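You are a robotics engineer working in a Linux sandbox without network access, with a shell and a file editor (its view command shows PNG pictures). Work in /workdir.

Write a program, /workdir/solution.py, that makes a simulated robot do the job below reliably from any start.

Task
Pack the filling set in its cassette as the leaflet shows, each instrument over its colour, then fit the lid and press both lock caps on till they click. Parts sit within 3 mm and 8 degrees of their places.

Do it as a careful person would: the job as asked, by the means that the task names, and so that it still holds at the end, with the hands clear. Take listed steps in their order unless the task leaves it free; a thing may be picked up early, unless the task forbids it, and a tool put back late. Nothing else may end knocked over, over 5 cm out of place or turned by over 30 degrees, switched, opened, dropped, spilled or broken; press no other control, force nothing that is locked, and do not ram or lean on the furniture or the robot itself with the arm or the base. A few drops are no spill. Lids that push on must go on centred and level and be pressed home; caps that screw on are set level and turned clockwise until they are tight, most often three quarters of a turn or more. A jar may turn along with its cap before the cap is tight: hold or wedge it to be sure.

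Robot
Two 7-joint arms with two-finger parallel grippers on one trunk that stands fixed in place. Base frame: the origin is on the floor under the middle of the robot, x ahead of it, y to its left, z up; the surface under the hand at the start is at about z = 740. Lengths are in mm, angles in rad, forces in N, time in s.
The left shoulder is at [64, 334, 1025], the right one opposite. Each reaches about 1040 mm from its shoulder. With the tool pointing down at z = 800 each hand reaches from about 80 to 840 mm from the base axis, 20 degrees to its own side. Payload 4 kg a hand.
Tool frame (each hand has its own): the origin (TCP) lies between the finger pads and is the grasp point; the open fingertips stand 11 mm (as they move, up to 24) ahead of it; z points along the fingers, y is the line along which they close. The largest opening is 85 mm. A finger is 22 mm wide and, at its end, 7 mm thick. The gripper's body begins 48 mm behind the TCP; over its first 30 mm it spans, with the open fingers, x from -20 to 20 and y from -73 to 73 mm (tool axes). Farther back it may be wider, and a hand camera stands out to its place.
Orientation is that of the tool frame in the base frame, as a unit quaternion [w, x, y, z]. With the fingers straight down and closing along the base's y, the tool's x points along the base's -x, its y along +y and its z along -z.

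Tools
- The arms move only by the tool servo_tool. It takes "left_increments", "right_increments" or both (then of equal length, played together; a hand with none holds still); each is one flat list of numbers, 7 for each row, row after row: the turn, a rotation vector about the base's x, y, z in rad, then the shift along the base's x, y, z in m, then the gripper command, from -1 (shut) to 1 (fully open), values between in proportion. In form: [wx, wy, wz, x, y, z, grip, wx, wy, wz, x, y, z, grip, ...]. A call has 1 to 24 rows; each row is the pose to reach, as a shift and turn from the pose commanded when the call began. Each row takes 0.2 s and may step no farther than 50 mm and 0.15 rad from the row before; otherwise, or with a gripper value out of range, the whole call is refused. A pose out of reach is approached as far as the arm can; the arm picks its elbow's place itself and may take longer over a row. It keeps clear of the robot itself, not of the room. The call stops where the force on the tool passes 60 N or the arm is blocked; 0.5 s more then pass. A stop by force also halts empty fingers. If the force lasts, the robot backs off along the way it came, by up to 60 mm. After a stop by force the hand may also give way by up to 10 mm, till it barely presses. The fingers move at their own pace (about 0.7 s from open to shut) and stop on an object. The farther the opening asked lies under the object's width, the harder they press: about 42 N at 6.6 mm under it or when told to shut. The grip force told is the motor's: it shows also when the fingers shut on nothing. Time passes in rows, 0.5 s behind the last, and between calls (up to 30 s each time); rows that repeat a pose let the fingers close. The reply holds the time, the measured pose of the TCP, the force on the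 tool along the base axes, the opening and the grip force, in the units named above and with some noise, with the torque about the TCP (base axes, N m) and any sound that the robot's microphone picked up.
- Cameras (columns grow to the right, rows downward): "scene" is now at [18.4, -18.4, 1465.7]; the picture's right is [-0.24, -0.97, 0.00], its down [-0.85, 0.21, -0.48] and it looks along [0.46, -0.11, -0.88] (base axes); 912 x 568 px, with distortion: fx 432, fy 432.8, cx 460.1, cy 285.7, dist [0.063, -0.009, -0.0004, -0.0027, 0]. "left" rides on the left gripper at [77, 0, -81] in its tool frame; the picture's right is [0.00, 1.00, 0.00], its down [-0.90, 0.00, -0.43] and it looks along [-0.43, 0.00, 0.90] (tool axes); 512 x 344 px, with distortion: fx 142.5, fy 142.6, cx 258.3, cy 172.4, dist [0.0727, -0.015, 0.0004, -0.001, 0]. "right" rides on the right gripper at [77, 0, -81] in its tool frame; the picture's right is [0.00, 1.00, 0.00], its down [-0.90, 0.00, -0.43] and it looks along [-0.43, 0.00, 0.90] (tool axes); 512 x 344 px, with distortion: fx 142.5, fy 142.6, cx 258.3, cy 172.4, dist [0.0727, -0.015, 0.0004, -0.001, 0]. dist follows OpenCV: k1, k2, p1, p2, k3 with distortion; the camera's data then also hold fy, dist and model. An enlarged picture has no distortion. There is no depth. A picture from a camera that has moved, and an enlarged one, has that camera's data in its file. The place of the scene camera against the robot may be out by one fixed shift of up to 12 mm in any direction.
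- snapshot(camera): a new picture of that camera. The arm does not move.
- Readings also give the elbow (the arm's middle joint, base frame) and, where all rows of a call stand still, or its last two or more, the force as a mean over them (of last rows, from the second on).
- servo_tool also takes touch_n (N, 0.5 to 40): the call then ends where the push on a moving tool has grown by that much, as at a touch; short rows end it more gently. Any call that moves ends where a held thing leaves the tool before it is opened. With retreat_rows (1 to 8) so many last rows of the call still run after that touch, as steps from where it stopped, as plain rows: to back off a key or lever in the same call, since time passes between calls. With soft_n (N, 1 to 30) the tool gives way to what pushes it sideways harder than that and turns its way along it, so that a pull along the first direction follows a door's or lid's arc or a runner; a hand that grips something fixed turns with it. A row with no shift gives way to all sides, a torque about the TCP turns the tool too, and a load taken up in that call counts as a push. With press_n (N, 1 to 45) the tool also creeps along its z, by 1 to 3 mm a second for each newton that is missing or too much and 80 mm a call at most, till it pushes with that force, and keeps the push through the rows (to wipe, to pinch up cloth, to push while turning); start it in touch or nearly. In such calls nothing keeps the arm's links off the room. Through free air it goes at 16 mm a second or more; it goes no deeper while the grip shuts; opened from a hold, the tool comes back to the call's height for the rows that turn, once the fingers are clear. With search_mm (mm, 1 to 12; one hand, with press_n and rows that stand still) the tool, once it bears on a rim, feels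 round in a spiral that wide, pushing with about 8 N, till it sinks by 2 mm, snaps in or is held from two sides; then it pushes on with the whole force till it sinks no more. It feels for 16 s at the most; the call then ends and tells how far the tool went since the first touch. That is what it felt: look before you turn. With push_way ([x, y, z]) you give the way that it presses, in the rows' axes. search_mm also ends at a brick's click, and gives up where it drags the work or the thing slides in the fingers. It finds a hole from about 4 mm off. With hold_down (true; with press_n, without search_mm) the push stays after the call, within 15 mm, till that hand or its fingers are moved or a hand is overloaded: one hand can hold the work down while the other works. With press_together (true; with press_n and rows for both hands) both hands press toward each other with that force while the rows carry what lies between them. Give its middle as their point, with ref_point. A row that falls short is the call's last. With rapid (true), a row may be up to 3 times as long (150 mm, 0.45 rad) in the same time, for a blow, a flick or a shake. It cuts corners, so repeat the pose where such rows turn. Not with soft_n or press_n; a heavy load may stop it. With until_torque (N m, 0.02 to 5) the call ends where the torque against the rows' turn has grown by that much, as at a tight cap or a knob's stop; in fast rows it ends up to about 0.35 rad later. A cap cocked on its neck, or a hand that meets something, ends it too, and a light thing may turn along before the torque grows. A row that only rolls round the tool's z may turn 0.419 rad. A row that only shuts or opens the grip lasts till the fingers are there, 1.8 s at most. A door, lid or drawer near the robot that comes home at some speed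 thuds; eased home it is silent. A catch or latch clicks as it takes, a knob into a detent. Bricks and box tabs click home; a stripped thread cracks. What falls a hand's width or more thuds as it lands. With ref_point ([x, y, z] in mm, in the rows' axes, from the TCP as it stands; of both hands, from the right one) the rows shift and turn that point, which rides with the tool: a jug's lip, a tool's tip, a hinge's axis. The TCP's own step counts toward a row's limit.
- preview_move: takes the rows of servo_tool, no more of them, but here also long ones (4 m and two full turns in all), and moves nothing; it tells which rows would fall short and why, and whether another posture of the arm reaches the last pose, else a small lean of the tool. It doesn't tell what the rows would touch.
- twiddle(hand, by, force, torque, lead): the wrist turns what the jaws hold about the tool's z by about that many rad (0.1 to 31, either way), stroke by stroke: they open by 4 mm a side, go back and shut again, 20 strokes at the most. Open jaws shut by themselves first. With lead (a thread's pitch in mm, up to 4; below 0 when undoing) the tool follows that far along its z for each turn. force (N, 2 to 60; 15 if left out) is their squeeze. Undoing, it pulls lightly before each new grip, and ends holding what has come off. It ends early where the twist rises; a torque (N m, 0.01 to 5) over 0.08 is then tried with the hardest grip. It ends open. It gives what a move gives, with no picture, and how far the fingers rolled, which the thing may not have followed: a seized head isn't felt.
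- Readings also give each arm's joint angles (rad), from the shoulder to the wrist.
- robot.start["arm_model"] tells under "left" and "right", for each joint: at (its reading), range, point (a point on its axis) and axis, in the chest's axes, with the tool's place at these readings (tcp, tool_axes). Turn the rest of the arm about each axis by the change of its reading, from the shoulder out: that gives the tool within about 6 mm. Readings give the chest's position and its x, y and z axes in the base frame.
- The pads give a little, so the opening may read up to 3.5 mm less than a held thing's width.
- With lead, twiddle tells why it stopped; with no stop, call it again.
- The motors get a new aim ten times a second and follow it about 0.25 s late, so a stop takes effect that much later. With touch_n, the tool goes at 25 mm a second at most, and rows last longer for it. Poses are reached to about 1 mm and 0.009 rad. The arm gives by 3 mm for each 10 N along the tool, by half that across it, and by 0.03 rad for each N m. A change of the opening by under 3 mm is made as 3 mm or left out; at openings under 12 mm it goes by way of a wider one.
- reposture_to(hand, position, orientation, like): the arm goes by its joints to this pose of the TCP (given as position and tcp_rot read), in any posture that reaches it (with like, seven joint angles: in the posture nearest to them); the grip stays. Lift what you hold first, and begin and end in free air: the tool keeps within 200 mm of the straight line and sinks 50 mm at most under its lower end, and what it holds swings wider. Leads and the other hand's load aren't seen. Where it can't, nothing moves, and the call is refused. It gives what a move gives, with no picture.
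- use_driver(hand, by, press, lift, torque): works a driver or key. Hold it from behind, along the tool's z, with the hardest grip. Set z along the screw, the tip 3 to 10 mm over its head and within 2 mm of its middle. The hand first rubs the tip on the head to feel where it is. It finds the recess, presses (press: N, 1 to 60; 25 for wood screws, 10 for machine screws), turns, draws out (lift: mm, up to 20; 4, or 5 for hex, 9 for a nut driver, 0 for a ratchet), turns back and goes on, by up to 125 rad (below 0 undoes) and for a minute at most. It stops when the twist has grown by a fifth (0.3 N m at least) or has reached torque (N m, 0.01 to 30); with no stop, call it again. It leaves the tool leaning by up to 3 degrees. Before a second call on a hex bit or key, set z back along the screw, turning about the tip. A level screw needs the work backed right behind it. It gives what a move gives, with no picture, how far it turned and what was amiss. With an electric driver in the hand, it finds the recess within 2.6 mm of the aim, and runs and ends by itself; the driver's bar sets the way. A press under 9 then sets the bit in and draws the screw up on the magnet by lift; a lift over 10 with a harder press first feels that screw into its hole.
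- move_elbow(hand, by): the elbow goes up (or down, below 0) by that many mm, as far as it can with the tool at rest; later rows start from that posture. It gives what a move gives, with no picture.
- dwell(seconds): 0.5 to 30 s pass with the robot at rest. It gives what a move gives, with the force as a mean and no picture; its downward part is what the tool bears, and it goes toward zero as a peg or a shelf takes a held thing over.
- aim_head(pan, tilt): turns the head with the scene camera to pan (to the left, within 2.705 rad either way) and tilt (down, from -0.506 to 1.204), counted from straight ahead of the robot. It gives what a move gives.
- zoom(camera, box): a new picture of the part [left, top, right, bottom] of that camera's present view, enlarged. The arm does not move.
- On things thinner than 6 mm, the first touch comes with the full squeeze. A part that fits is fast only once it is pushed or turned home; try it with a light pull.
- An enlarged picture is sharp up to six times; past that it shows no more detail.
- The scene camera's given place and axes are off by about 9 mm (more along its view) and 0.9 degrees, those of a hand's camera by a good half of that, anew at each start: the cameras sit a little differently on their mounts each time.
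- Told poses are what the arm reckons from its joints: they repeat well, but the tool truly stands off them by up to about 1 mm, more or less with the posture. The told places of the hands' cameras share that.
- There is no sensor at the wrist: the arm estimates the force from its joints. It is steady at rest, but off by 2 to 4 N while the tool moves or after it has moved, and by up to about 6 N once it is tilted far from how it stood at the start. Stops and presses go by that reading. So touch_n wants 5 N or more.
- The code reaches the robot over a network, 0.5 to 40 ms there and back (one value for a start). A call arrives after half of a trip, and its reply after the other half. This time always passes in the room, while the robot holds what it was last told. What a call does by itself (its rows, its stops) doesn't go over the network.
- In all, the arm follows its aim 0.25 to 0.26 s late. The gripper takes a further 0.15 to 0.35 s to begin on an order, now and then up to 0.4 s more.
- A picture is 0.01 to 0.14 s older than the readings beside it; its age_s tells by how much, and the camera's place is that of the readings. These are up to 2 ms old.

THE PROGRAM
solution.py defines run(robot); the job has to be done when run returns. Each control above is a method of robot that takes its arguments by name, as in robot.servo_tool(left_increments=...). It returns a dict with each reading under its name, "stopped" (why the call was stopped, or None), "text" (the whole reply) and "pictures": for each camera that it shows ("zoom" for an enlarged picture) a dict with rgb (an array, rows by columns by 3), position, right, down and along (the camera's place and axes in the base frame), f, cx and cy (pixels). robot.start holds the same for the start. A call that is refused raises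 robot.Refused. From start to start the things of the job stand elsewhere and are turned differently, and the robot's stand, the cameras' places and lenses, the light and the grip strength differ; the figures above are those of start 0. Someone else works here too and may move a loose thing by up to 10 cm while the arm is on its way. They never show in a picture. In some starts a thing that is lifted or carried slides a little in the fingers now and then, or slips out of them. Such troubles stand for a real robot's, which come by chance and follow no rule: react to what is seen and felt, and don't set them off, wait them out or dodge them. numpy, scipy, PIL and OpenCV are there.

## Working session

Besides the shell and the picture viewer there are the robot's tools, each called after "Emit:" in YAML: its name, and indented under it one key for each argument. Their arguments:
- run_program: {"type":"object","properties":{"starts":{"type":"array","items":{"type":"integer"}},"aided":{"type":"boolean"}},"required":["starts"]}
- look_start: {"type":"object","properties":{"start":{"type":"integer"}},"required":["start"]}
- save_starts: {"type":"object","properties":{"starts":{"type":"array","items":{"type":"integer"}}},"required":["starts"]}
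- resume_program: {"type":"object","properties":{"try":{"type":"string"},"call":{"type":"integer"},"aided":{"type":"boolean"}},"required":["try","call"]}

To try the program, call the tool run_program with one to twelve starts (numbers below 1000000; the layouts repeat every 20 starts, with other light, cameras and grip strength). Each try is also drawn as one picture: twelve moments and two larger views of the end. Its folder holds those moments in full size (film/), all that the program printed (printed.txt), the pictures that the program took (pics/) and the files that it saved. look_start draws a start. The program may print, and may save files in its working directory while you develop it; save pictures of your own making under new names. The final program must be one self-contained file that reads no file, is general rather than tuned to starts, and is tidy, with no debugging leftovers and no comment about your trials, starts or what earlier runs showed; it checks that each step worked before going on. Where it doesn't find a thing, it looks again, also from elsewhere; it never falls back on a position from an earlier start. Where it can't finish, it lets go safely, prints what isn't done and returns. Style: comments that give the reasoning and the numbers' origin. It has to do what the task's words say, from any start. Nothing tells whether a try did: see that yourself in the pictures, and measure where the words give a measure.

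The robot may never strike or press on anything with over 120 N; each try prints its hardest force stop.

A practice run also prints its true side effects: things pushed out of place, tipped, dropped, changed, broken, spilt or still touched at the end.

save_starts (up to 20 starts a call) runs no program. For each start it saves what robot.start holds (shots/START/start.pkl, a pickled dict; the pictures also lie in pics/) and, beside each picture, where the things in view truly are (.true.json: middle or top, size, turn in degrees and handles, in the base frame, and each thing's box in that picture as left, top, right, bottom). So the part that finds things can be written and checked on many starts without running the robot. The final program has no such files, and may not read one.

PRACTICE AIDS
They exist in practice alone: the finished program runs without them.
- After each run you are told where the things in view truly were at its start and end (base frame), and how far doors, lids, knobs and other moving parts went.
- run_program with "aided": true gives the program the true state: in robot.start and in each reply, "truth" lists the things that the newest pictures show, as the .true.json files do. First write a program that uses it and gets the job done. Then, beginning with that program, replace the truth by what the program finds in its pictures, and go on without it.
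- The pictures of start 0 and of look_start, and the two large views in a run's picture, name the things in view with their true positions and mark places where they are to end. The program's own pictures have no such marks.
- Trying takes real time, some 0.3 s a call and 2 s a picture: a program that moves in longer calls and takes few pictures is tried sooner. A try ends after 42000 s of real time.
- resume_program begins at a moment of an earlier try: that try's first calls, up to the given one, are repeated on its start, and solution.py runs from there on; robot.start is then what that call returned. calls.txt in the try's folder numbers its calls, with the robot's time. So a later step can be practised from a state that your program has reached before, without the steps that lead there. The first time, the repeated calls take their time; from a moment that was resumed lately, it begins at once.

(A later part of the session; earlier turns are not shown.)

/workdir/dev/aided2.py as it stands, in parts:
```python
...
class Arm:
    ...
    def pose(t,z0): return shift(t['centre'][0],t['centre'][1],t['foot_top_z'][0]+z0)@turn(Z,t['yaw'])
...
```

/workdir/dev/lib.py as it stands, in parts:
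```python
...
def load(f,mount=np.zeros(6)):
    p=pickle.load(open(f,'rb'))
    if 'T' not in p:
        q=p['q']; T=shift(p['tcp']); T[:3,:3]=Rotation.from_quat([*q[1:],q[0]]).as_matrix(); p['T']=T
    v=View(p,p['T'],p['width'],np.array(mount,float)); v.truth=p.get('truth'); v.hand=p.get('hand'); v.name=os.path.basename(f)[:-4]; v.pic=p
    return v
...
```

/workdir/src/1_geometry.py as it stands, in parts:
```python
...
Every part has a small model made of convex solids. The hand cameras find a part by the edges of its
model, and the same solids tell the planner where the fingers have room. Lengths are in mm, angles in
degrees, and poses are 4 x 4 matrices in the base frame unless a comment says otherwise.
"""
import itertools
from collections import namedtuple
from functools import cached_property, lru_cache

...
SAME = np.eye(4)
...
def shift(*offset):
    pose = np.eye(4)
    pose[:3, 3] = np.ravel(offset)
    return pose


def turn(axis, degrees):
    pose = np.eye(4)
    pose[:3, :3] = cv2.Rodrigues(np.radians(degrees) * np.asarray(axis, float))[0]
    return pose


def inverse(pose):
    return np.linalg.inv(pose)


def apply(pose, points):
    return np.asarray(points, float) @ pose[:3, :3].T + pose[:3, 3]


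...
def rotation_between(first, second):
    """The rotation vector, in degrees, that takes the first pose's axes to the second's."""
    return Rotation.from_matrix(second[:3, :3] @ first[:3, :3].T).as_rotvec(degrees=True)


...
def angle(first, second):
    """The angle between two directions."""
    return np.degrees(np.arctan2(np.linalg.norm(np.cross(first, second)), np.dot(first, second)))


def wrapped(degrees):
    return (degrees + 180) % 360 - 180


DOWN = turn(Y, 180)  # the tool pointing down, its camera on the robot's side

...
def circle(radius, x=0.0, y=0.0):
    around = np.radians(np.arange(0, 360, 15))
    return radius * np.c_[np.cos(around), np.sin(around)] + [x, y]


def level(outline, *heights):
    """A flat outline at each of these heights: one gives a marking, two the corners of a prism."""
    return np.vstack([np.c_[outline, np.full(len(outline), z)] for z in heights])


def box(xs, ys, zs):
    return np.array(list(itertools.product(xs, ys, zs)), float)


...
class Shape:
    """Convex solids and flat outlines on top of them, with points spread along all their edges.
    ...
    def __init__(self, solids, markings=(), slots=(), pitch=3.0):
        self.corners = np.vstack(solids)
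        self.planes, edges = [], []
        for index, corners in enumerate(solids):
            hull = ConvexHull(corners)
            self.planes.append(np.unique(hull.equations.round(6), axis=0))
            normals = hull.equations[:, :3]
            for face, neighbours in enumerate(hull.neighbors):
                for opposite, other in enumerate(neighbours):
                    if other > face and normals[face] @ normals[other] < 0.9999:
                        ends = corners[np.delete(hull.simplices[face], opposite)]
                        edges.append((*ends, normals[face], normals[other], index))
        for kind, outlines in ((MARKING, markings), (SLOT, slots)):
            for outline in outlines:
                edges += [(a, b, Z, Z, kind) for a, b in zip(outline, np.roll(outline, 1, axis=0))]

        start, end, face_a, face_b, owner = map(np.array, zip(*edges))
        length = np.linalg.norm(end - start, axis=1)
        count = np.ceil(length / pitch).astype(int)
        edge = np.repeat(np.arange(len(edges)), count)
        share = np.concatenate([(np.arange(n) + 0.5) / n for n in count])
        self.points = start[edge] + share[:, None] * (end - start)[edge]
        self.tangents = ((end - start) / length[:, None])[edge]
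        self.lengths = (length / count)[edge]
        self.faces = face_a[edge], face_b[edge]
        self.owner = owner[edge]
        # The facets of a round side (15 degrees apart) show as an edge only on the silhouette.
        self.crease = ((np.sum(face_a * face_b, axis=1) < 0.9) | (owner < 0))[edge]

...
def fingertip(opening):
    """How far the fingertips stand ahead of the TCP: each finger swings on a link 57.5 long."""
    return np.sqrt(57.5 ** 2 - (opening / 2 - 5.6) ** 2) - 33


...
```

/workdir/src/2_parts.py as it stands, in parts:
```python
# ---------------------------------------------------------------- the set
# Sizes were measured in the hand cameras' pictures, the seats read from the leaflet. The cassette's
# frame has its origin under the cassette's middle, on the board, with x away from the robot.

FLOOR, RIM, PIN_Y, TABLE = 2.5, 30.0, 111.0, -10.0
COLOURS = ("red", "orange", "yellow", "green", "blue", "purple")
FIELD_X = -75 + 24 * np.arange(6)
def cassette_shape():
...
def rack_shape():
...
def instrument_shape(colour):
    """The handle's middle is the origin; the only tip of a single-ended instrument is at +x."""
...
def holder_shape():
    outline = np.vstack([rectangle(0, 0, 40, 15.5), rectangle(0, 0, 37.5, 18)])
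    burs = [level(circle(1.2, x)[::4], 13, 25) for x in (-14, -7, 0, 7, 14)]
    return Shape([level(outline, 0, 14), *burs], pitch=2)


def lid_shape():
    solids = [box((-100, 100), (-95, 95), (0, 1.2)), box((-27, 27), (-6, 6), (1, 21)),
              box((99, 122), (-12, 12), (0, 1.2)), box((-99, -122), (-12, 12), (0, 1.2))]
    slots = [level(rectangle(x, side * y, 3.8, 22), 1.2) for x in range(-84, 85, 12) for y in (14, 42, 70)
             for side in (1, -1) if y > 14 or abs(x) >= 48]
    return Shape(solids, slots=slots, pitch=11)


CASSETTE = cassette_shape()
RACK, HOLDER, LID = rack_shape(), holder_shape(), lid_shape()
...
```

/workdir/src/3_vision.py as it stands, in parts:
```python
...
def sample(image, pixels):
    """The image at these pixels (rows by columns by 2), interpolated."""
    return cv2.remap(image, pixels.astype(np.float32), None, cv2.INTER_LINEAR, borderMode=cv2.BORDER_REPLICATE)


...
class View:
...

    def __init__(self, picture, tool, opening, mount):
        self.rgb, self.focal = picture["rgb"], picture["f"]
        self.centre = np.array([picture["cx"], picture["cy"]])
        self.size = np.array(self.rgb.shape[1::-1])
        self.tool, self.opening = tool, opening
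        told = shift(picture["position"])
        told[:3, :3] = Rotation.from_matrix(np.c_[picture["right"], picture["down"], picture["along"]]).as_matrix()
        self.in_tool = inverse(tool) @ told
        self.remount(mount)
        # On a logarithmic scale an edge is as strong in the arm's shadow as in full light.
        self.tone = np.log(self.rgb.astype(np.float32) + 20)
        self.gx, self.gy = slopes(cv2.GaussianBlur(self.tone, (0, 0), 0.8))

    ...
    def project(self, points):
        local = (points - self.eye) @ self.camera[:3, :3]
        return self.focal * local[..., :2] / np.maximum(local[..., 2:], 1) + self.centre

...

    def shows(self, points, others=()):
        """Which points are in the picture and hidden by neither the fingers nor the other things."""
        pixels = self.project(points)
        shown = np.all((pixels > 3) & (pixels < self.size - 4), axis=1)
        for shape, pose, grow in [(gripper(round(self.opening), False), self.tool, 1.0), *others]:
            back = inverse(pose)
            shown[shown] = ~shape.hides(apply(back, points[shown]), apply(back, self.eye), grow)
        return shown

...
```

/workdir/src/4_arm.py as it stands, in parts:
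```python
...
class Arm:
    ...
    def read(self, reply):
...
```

View /workdir/pics/a.png

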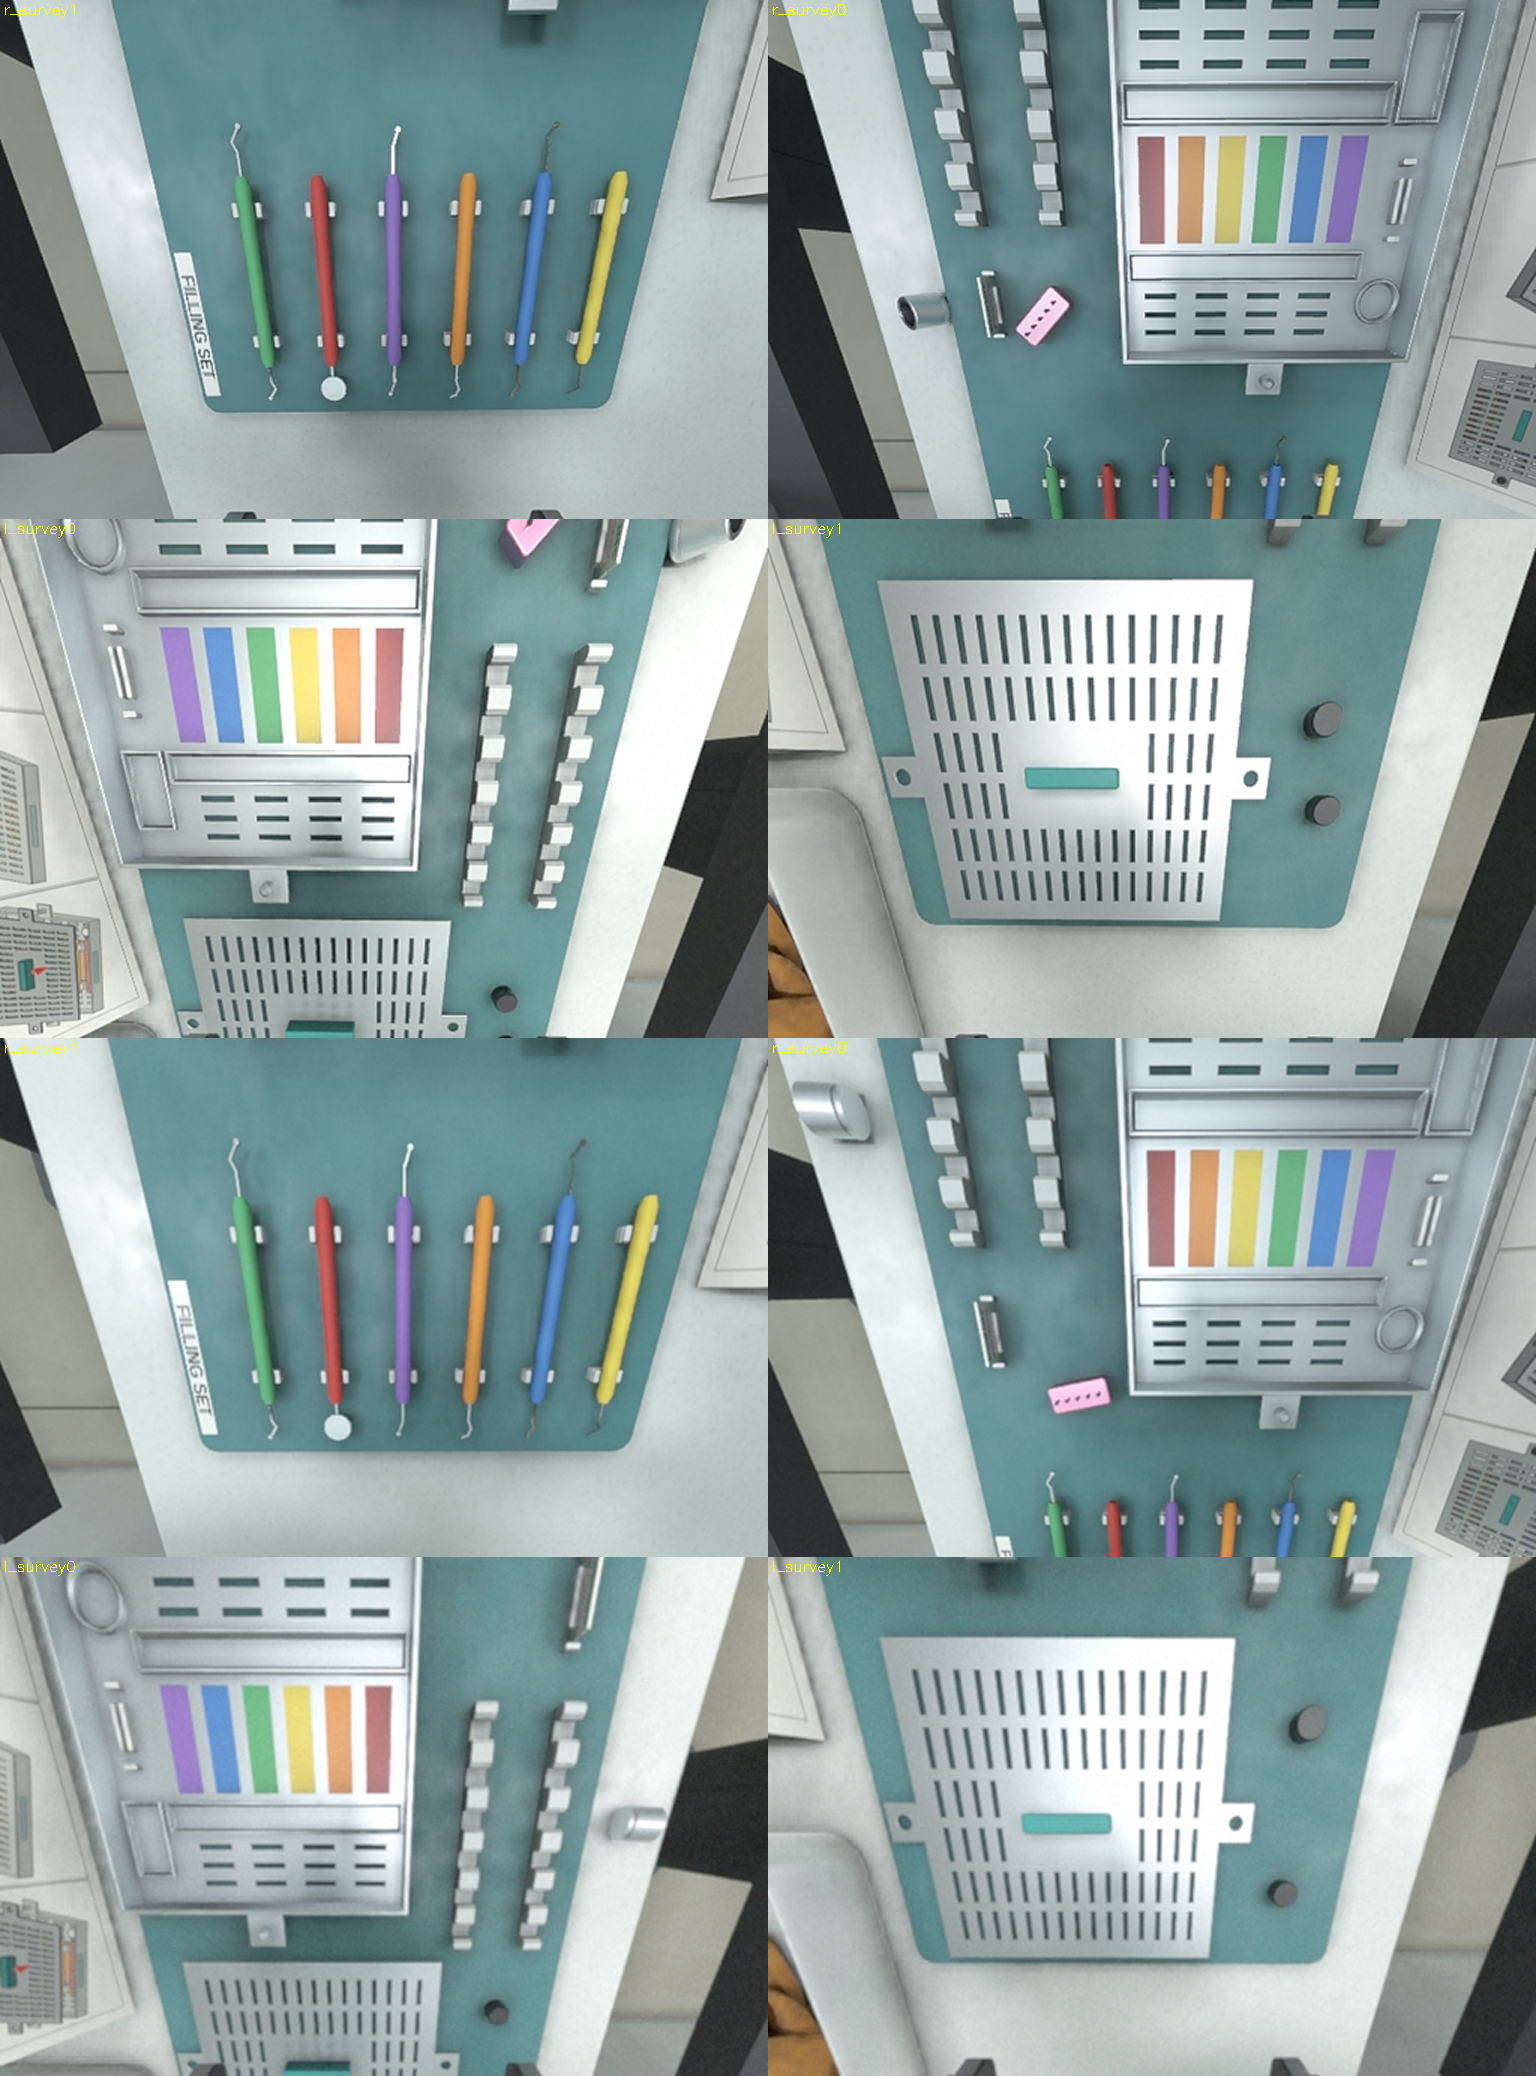

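```bash
cd /workdir && cat dev/aided2.py | cut -c1-220
```

```text
import numpy as np, cv2, pickle
from scipy.spatial.transform import Rotation
X,Y,Z=np.eye(3)
def turn(axis,deg): 
    T=np.eye(4); T[:3,:3]=Rotation.from_rotvec(np.radians(deg)*np.asarray(axis,float)).as_matrix(); return T
def shift(*v):
    T=np.eye(4); T[:3,3]=np.ravel(v); return T
DOWN=turn(Y,180)
def wrap(a): return (a+180)%360-180
def tip(w): return np.sqrt(57.5**2-(w/2-5.6)**2)-33
def twist(T):
    q=Rotation.from_matrix((T@DOWN.T)[:3,:3]).as_quat(); return np.degrees(2*np.arctan2(q[2],q[3]))
class Arm:
    def __init__(s,robot,side):
        s.r=robot; s.side=side; s.read(robot.start); s.want=85
        m=robot.start['arm_model'][side]
        s.sh=np.array(robot.start['chest position'])+[*m['point'][0][:2],0]
        s.sign=-np.sign(m['axis'][6][2])*-1
    def read(s,o):
        s.o=o; q=o[s.side+'_tcp_rot']; s.T=np.eye(4); s.T[:3,:3]=Rotation.from_quat([*q[1:],q[0]]).as_matrix(); s.T[:3,3]=o[s.side+'_position']
        s.w=o[s.side+'_width']; s.F=np.array(o[s.side+'_wrist_force']); s.j=o[s.side+'_joint angles']
    def az(s,T):
        w=T[:3,3]-309.5*T[:3,2]-s.sh; return np.degrees(np.arctan2(w[1],w[0]))
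    def swivel(s):
        w=s.T[:3,3]-309.5*s.T[:3,2]-s.sh; w/=np.linalg.norm(w); e=np.array(s.o[s.side+'_elbow'])-s.sh
        l=np.cross(Z,w); l/=np.linalg.norm(l); return np.degrees(np.arctan2(e@l,e@np.cross(w,l)))
    def play(s,Ts,w=None,**kw):
        if w is not None: s.want=w
        rows=[]
        for T in Ts: rows+=[*Rotation.from_matrix(T[:3,:3]@s.T[:3,:3].T).as_rotvec(),*((T[:3,3]-s.T[:3,3])/1000),np.clip(s.want/42.5-1,-1,1)]
        o=s.r.servo_tool(**{s.side+'_increments':[float(x) for x in rows]},**kw); s.read(o)
        extra=[l for l in o['text'].split('\n') if not l.startswith(('left','right','chest','head','clock'))]
        if extra or o['stopped']: print(f"  {s.side} t{o['clock']} to {np.round(Ts[-1][:3,3],1)} err {np.round(s.T[:3,3]-Ts[-1][:3,3],1)} F {s.F} w {s.w} gf {o[s.side+'_grip_force']} sw {s.swivel():.0f} j7 {s.j[6]}",extr
        return o
    def go(s,T,w=None,step=45,**kw):
        a0=twist(s.T); guess=s.az(s.T)+180+s.sign*np.degrees(s.j[6]); a0=guess+wrap(a0-guess)
        mid=s.az(T)+180; a1=mid+wrap(twist(T)-mid)
        L0=(turn(Z,-a0)@s.T)[:3,:3]; L1=(turn(Z,-a1)@T)[:3,:3]; rv=Rotation.from_matrix(L1@L0.T).as_rotvec()
        d=T[:3,3]-s.T[:3,3]; n=int(np.ceil(max(1,np.linalg.norm(d)/step,(np.radians(abs(a1-a0))+np.linalg.norm(rv))/0.135)))
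        Ts=[]; p0=s.T[:3,3].copy()
        for f in np.arange(1,n+1)/n:
            M=np.eye(4); M[:3,:3]=turn(Z,a0+f*(a1-a0))[:3,:3]@Rotation.from_rotvec(rv*f).as_matrix()@L0; M[:3,3]=p0+f*d; Ts.append(M)
        for i in range(0,n,21):
            o=s.play(Ts[i:i+21],w,**kw)
            if o['stopped']: break
        return o
    def settle(s,T):
        for _ in range(3):
            if np.linalg.norm((s.T-T)[:3,3])<0.35: break
            s.go(T)
    def grip(s,w): return s.play([s.T],w)
    n=0
    def look(s,P,mag,name):
        p0=s.r.start['pictures'][s.side]
        u0=(np.linalg.inv(s.T)@[*P,1])[:3]-[77,0,-81]; q=np.array([[0,1,0],[-.9026,0,-.4305],[-.4305,0,.9026]])@u0
        x=q[:2]/q[2]; r2=x@x; u=x*(1+.0727*r2-.015*r2*r2)*p0['f']+[p0['cx'],p0['cy']]
        hw=np.array([256,172])/mag; u=np.clip(u,hw,[512,344]-hw)
        o=s.r.zoom(camera=s.side,box=[int(round(v)) for v in(*(u-hw),*(u+hw))])
        pic=dict(o['pictures']['zoom']); pic.update(T=s.T.copy(),width=s.w,hand=s.side,truth=o.get('truth'))
        Arm.n+=1; pickle.dump(pic,open(f'{Arm.n:02d}_{name.split()[0]}.pkl','wb'))
        return o
def find(o,name):
    return [t for t in o['truth'] if name in t['name']]
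def run(robot):
    A={h:Arm(robot,h) for h in('left','right')}
    def truth(cam='scene'): return robot.snapshot(camera=cam)
    C=np.array(find(robot.start,'cassette')[0]['centre'])*[1,1,0]+[0,0,750]
    park={'left':shift(330,330,1000)@turn(Z,90)@DOWN,'right':shift(330,-330,1000)@turn(Z,270)@DOWN}
    for h,a in A.items():
        a.go(shift(a.T[0,3],a.T[1,3],1030)@turn(Z,90 if a.sign*a.j[6]<0 else 270)@DOWN); a.go(park[h])
        a.go(shift(C+[-60,(1 if h=='left' else -1)*90,250])@turn(Z,90 if h=='left' else 270)@DOWN)
        a.look(C+[-60,(1 if h=='left' else -1)*160,0],1.8,'survey')
        a.go(park[h])
    def pose(t,z0): return shift(t['centre'][0],t['centre'][1],t['foot_top_z'][0]+z0)@turn(Z,t['yaw'])
    def job(h,name,sel,dyaw,z0,w,tipz,lean,seat,yaws,press=0,short=0,margin=5,rel=4):
        a=A[h]; print('==',name); MAG=1.6 if name=='lid' else 2 if name=='rack' or 'handled' in name else 4
        def get(o):
            L=[t for t in find(o,name) if t['foot_top_z'][0]<751 or 'handled' in name and abs(t['centre'][1]-C[1])>100]
            return sorted(L,key=sel)[0] if L else None
        t=get(truth()) or get(robot.start)
        if t is None: print('missing'); return
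        if t['tilt']>10: print('tilted'); return
        for k in range(3):
            P=pose(t,z0)@turn(Z,dyaw)
            if 'cap' in name or 'pot' in name: P=shift(P[:3,3])
            if (seat[:3,0]@P[:3,0])<-0.1: P=P@turn(Z,180)
            G=None
            for yw in yaws:
                g=turn(X,0)@lean@turn(Z,yw)@DOWN@shift(0,0,-tip(w)-tipz)
                if all(abs(wrap(twist(M@g)-a.az(M@g)-180))<155 for M in(P,seat)): G=g; break
            if G is None: P=P@turn(Z,180); G=g
            hov=shift(0,0,830-(P@G)[2,3])@P@G
            a.go(shift(0,0,max(0,850-a.T[2,3]))@a.T); a.go(shift(0,0,25)@hov,w+2*margin); a.go(hov)
            t2=get(a.look(P[:3,3]+[0,0,10],MAG,'pre'+name))
            if t2 is None or np.linalg.norm(np.subtract(t2['centre'],t['centre']))<1.5: break
            print('MOVED',t,t2); t=t2
        a.go(shift(0,0,12)@P@G); a.settle(shift(0,0,12)@P@G); a.go(P@G,touch_n=8); a.grip(0); w0=a.w
        a.go(shift(0,0,45)@P@G,step=20)
        w1=a.w; a.go(shift(0,0,45)@seat@G); print('WIDTHS',w0,w1,a.w)
        o=a.look((a.T@np.linalg.inv(G))[:3,3],1.6 if MAG<3 else 3,'held'+name); exp=a.T@np.linalg.inv(G); print('HELD',w0,a.w,np.round(exp[:3,3],1),round(twist(exp@DOWN),1),[(t['centre'],t['yaw'],t['tilt']) for t in find
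        a.go(shift(0,0,14)@seat@G,step=20); a.settle(shift(0,0,14)@seat@G)
        a.go(shift(0,0,short-1)@seat@G,step=3,touch_n=6)
        print('DOWN',np.round((a.T@np.linalg.inv(G)-seat)[:3,3],1))
        if press:
            tot=0; z0=a.T[2,3]
            for k in range(12):
                o=a.play([shift(0,0,-1)@a.T,shift(0,0,-2)@a.T,shift(0,0,-2)@a.T,shift(0,0,-2)@a.T]); tot+=2
                print('PRESS',tot,np.round((a.T@np.linalg.inv(G)-seat)[:3,3],1),a.F)
                if 'snap' in o['text'] or 'click' in o['text'] or o['stopped'] or a.F[2]>53: break
            a.go(a.T@shift(0,0,-max(0,tot-(z0-a.T[2,3]))))
        a.grip(w+rel); a.go(a.T@shift(0,0,-50),step=20)
        o=a.look(seat[:3,3],MAG/1.2,'post'+name); print('RESULT',name,[(np.subtract(t['centre'],C).tolist(),t['yaw'],t['tilt'],t['foot_top_z']) for t in find(o,name)])
    S=lambda x,y,z,yaw=0: shift(C+[x,y,z])@turn(Z,yaw)
    I=np.eye(4)
    job('right','rack',lambda t:-t['centre'][0],90,0,12,9,I,S(-15,-42,2.5),[180,0])
    job('right','rack',lambda t:-t['centre'][0],90,0,12,9,I,S(-15,42,2.5),[180,0])
    for i,n in enumerate(['red','orange','yellow','green','blue','purple']):
        single=n in('red','orange','yellow')
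        import types
        off={'red':-13.5,'orange':-13,'yellow':-12.5}.get(n,0)
        job('right',n+' handled',lambda t:0,90,4.5,9,-3,turn(Y,20) if n=='red' else I,S(-75+24*i,off,15),[270,90])
    job('right','card',lambda t:0,90,0,2,18,I,S(77,-5.5,2.5),[270,90],short=3,margin=6,rel=3.5)
    job('right','pot',lambda t:0,0,0,22,9,I,S(77,-64,2.5),[180])
    A['right'].go(park['right'])
    job('left','bur holder',lambda t:0,90,0,40,7,I,S(77,56,2.5),[180,0],margin=3)
    job('left','lid',lambda t:0,0,0,12,6,I,S(0,0,30,90),[180,0])
    job('left','cap',lambda t:t['centre'][1],0,0,18,4,I,S(0,-111,31.5),[90],press=40)
    job('left','cap',lambda t:t['centre'][1],0,0,18,4,I,S(0,111,31.5),[90],press=40)
    A['left'].go(park['left'])
    truth()
```

```bash
cd /workdir && cat > dev/t3.py <<'E'
exec(open('/workdir/dev/lib.py').read())
cal=pickle.load(open('dev/cal010.pkl','rb'))
from collections import defaultdict
S=defaultdict(list)
for (d,h),(m,c) in cal.items():
    for k in ['survey0','survey1','cal1']:
        v=load(f'{d}/{h}_{k}.pkl',m); hsv=cv2.cvtColor(cv2.blur(v.rgb,(3,3)).astype(np.float32)/255,cv2.COLOR_RGB2HSV)
        pts=[('field '+n,apply(c,[x,0,2.5])) for n,x in zip(COLOURS,FIELD_X)]+[('floor',apply(c,[0,20*0+66,2.5]))]
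        pts+=[('board',apply(c,p)) for p in([-160,-140,0],[-160,130,0],[50,-130,0],[-160,-30,0])]+[('table',apply(c,p)) for p in([-245,-240,-10],[-245,240,-10],[0,360,-10])]
        for t in v.truth:
            n=t['name']; P=np.array(t['centre'],float)
            if 'handled' in n: pts.append((n,np.r_[P[0],c[1,3]-242,766]))
            elif 'holder' in n: pts.append((n,np.r_[P[:2],764]+apply(turn(Z,t['yaw']),[5.5,0,0])*0+apply(turn(Z,t['yaw']),[0,5.5,0])))
            elif any(w in n for w in('cap','rack')): pts.append((n,np.r_[P[:2],t['foot_top_z'][1]]))
            elif 'lid' in n: pts+= [(n+' handle',np.r_[P[:2],771])]
        for n,P in pts:
            if v.shows(P[None])[0]: u=v.project(P).round().astype(int); S[n].append(hsv[u[1],u[0]])
for n,a in sorted(S.items()):
    a=np.array(a); hue=(a[:,0]+20)%360-20
    print(f'{n:40s}',len(a),'hue',np.percentile(hue,[0,10,50,90,100]).round(),'sat',np.percentile(a[:,1],[0,10,50,90,100]),'val',np.percentile(a[:,2],[0,50,100]))
E
python dev/t3.py
```

```text
blue handled plugger                     9 hue [214. 215. 215. 216. 217.] sat [0.64 0.64 0.67 0.68 0.69] val [0.54 0.64 0.76]
board                                    97 hue [171. 177. 185. 190. 196.] sat [0.27 0.32 0.37 0.42 0.45] val [0.27 0.43 0.56]
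field blue                               32 hue [213. 214. 216. 217. 219.] sat [0.54 0.58 0.61 0.64 0.66] val [0.34 0.57 0.82]
field green                              32 hue [127. 132. 138. 145. 149.] sat [0.41 0.42 0.44 0.48 0.5 ] val [0.34 0.5  0.74]
field orange                             32 hue [24. 24. 26. 27. 28.] sat [0.49 0.52 0.57 0.61 0.66] val [0.6  0.77 0.99]
field purple                             32 hue [253. 255. 260. 265. 272.] sat [0.39 0.4  0.44 0.47 0.48] val [0.3  0.53 0.78]
field red                                32 hue [-9. -5. -1.  3.  4.] sat [0.34 0.36 0.43 0.51 0.58] val [0.43 0.56 0.76]
field yellow                             32 hue [45. 48. 51. 54. 55.] sat [0.48 0.5  0.56 0.6  0.64] val [0.55 0.73 1.  ]
floor                                    32 hue [ 60. 161. 194. 208. 215.] sat [0.02 0.03 0.09 0.15 0.18] val [0.53 0.69 0.98]
green handled excavator                  9 hue [132. 132. 138. 141. 145.] sat [0.48 0.49 0.51 0.53 0.53] val [0.47 0.57 0.65]
lock cap                                 24 hue [ 20.  64. 197. 222. 230.] sat [0.02 0.03 0.07 0.17 0.18] val [0.16 0.28 0.44]
notched rack                             48 hue [ 39.  86. 178. 198. 213.] sat [0.03 0.04 0.06 0.11 0.12] val [0.6  0.76 0.98]
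orange handled probe                     9 hue [28. 28. 29. 30. 31.] sat [0.7  0.72 0.74 0.76 0.77] val [0.66 0.73 0.83]
purple handled burnisher                 9 hue [258. 258. 260. 266. 266.] sat [0.45 0.46 0.47 0.48 0.48] val [0.51 0.62 0.75]
red handled mirror                       9 hue [1. 1. 2. 2. 3.] sat [0.63 0.65 0.66 0.7  0.7 ] val [0.55 0.63 0.7 ]
slotted steel lid handle                 8 hue [174. 175. 178. 183. 188.] sat [0.51 0.52 0.55 0.61 0.62] val [0.43 0.55 0.64]
small bur holder                         25 hue [300. 312. 325. 333. 334.] sat [0.04 0.15 0.32 0.35 0.36] val [0.7  0.85 1.  ]
table                                    40 hue [ 31.  75. 169. 200. 210.] sat [0.02 0.04 0.06 0.1  0.14] val [0.4  0.75 0.97]
yellow handled probe                     8 hue [49. 49. 52. 54. 54.] sat [0.62 0.63 0.64 0.68 0.69] val [0.65 0.8  0.85]
```

```bash
cd /workdir && python - <<'E'
s=open('src/1_geometry.py').read()
s=s.replace('''model, and the same solids tell the planner where the fingers have room. Lengths are in mm, angles in
degrees, and poses are 4 x 4 matrices in the base frame unless a comment says otherwise.
''','''model, and the same solids tell the planner where the fingers have room.

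Lengths are in mm and angles in degrees. Poses are 4 x 4 matrices in the cassette's frame: its origin is
on the board under the cassette's middle, x points away from the robot and z up. Each arm keeps its own
measure of that frame, so that the errors of its joints cancel between what it sees and what it does.
''')
s=s.replace('''DOWN = turn(Y, 180)''','''def yaw(pose):
    """The turn about the vertical of a pose whose y axis is about level."""
    return np.degrees(np.arctan2(-pose[0, 1], pose[1, 1]))


DOWN = turn(Y, 180)''')
s=s.replace('''        self.corners = np.vstack(solids)
''','''        self.corners = np.vstack(solids)
        self.middle = (solids[0].min(axis=0) + solids[0].max(axis=0)) / 2
        self.radius = np.linalg.norm(self.corners - self.middle, axis=1).max()
''')
s=s.replace('''        self.owner = owner[edge]
''','''        self.owner = owner[edge]
        self.core = self.middle + 0.6 * (self.points[self.owner == 0] - self.middle)  # well inside the body
''')
open('src/1_geometry.py','w').write(s)

s=open('src/2_parts.py').read()
s=s.replace('''# Sizes were measured in the hand cameras' pictures, the seats read from the leaflet. The cassette's
# frame has its origin under the cassette's middle, on the board, with x away from the robot.
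''','''# Sizes were measured in the hand cameras' pictures, and the seats read from the leaflet. A part's own
# frame has its origin under its middle, and x along its length.
''')
s=s[:s.index('CASSETTE = cassette_shape()')]+'''def pot_shape():
    foot = np.vstack([level(circle(9.8), 0, 4), level(circle(11), 1.3, 2.8)])
    return Shape([level(circle(11), 4.2, 24), foot], [level(circle(8.5), 24)])


CASSETTE, RACK, HOLDER, LID, POT = cassette_shape(), rack_shape(), holder_shape(), lid_shape(), pot_shape()
CARD = Shape([box((-18, 18), (-0.9, 0.9), (0, 24))], pitch=2)
CAP = Shape([np.vstack([level(circle(9), 0, 14), level(circle(8), 15)])])

# What stays on the board when the card and the instruments are gone, in their frames.
CARD_STAND = Shape([box((-23, 23), (-5, 5), (0, 8))])
CRADLE = Shape([box((x - 4, x + 4), (-9, 9), (-12.5, 1)) for x in (-40, 40)])

BOARD = np.array([[-218, -340], [102, 340]])  # two opposite corners
BENCH = np.array([[-272, -430], [120, 430]])  # the table, from its front edge to the leaflet
FURNITURE = Shape([box(*BOARD.T, (TABLE, 0)), box((BENCH[0, 0], 400), (-600, 600), (TABLE - 30, TABLE)),
                   np.vstack([box((118, 400), (-600, 600), [TABLE]), box((250, 400), (-600, 600), [255])])],
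                  pitch=10)

Hold = namedtuple("Hold", "tool width penalty")  # the tool's pose in the part's frame


def holds(width, height, depths, leans=(-20, -10, 0, 10, 20), rolls=(0,), about=0):
    """Ways to pinch a part at that height, the fingertips reaching past it by a depth (the best first).

    The pads stay flat on the part when the tool leans about the line along which they close.
    """
    return [Hold(shift(0, 0, height) @ turn(Z, about) @ turn(X, roll) @ turn(Y, lean) @ turn(Z, flip) @ DOWN
                 @ shift(0, 0, depth - fingertip(width)), width, 0.5 * depths.index(depth))
            for depth, lean, roll, flip in itertools.product(depths, leans, rolls, (0, 180))]


def tipped(degrees, height, middle):
    """The pose of a round part that is tipped over that far, with its middle at that height."""
    return shift(0, 0, height) @ turn(Y, degrees) @ shift(0, 0, -middle)


class Part:
    """A loose part.

    Its rests are the ways in which it can lie on a surface, and its spins the turns about its own z that
    make no difference to the packing. The axis, if any, is the one about which it is round.
    """

    def __init__(self, name, shape, colour, seat, ways, rests=(SAME,), spins=(0, 180), axis=None, stand=None):
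        self.name, self.shape, self.colour, self.seat = name, shape, colour, seat
        self.holds, self.rests, self.axis, self.stand = ways, rests, axis, stand
        self.spins = [turn(Z, spin) for spin in spins]
        self.pose, self.packed = None, False

    def middle(self, pose):
        return apply(pose, self.shape.middle)

    def levelled(self, pose):
        """The same pose of a round part, rolled about its axis till its y is level."""
        if self.axis is None:
            return pose
        up = Z @ pose[:3, :3]
        if self.axis is X:
            return pose @ turn(X, -np.degrees(np.arctan2(up[1], up[2])))
        return pose @ turn(Z, 180 + np.degrees(np.arctan2(up[1], up[0])) if up[2] < 0.999 else -yaw(pose))

    def apart(self, first, second):
        """How far two poses of the part differ, in mm and in degrees."""
        if self.axis is None:
            turned = min(np.linalg.norm(rotation_between(first @ spin, second)) for spin in self.spins)
        else:
            turned = angle(first[:3, :3] @ self.axis, second[:3, :3] @ self.axis)
        return np.linalg.norm(self.middle(first) - self.middle(second)), turned


def filling_set():
    """The parts in the leaflet's order. The instruments and the card keep the way round that they have."""
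    along_y, any_spin, steep = turn(Z, -90), range(0, 360, 30), range(-90, 91, 15)
    racks = [Part("notched rack", RACK, "grey", shift(-15, y, FLOOR), holds(12, 14, [6])) for y in (-42, 42)]
    instruments = [Part(colour + " instrument", instrument_shape(colour), colour, shift(x, 0, 15) @ along_y,
                        holds(9, 0, [3], (-15, 0, 15), (-20, -10, 0, 10, 20)),
                        [shift(0, 0, 12.5), shift(0, 0, 4.5)], [0], X, CRADLE)
                   for colour, x in zip(COLOURS, FIELD_X)]
    card = Part("card", CARD, "grey", shift(77, -5.7, FLOOR) @ along_y, holds(1.8, 21, [2.5]),
                spins=[0], stand=CARD_STAND)
    pot = Part("pot", POT, "grey", shift(77, -64, FLOOR), holds(22, 14, [5, 3], steep),
               [SAME, tipped(90, 11, 14), tipped(32, 17.7, 14)], any_spin, Z)  # the last: on the board's edge
    holder = Part("bur holder", HOLDER, "pink", shift(77, 56, FLOOR) @ along_y,
                  holds(40, 11, [4, 1.5], about=90) + holds(18, 11, [4, 1.5]))
    lid = Part("lid", LID, "grey", shift(0, 0, RIM) @ along_y, holds(12, 13, [7]))
    caps = [Part("lock cap", CAP, "grey", shift(0, y, 35), holds(18, 9, [5, 3], steep),
                 [SAME, tipped(90, 9, 7.5)], any_spin, Z) for y in (-PIN_Y, PIN_Y)]
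    return [*racks, *instruments, card, pot, holder], lid, caps
'''
open('src/2_parts.py','w').write(s)

s=open('src/3_vision.py').read()
s=s.replace('''    def __init__(self, picture, tool, opening, mount):
''','''    def __init__(self, picture, frame, tool, opening, mount):
''').replace("self.in_tool = inverse(tool) @ told","self.in_tool = inverse(frame @ tool) @ told")
s=s.replace('''    def shows(self, points''','''    def coloured(self, points, colour):
        """Which points of the picture have that colour."""
        hue, saturation, _ = sample(self.hsv, self.project(points)[None])[0].T
        nearest = np.abs(wrapped(hue[:, None] - list(HUES.values()))).argmin(axis=1)
        if colour == "grey":
            return saturation < 0.24
        return (nearest == list(HUES).index(colour)) & (saturation > (0.1 if colour == "pink" else 0.3))

    def shows(self, points''')
open('src/3_vision.py','w').write(s)
E
grep -n "hsv" src/3_vision.py
```

```text
58:        hue, saturation, _ = sample(self.hsv, self.project(points)[None])[0].T
```

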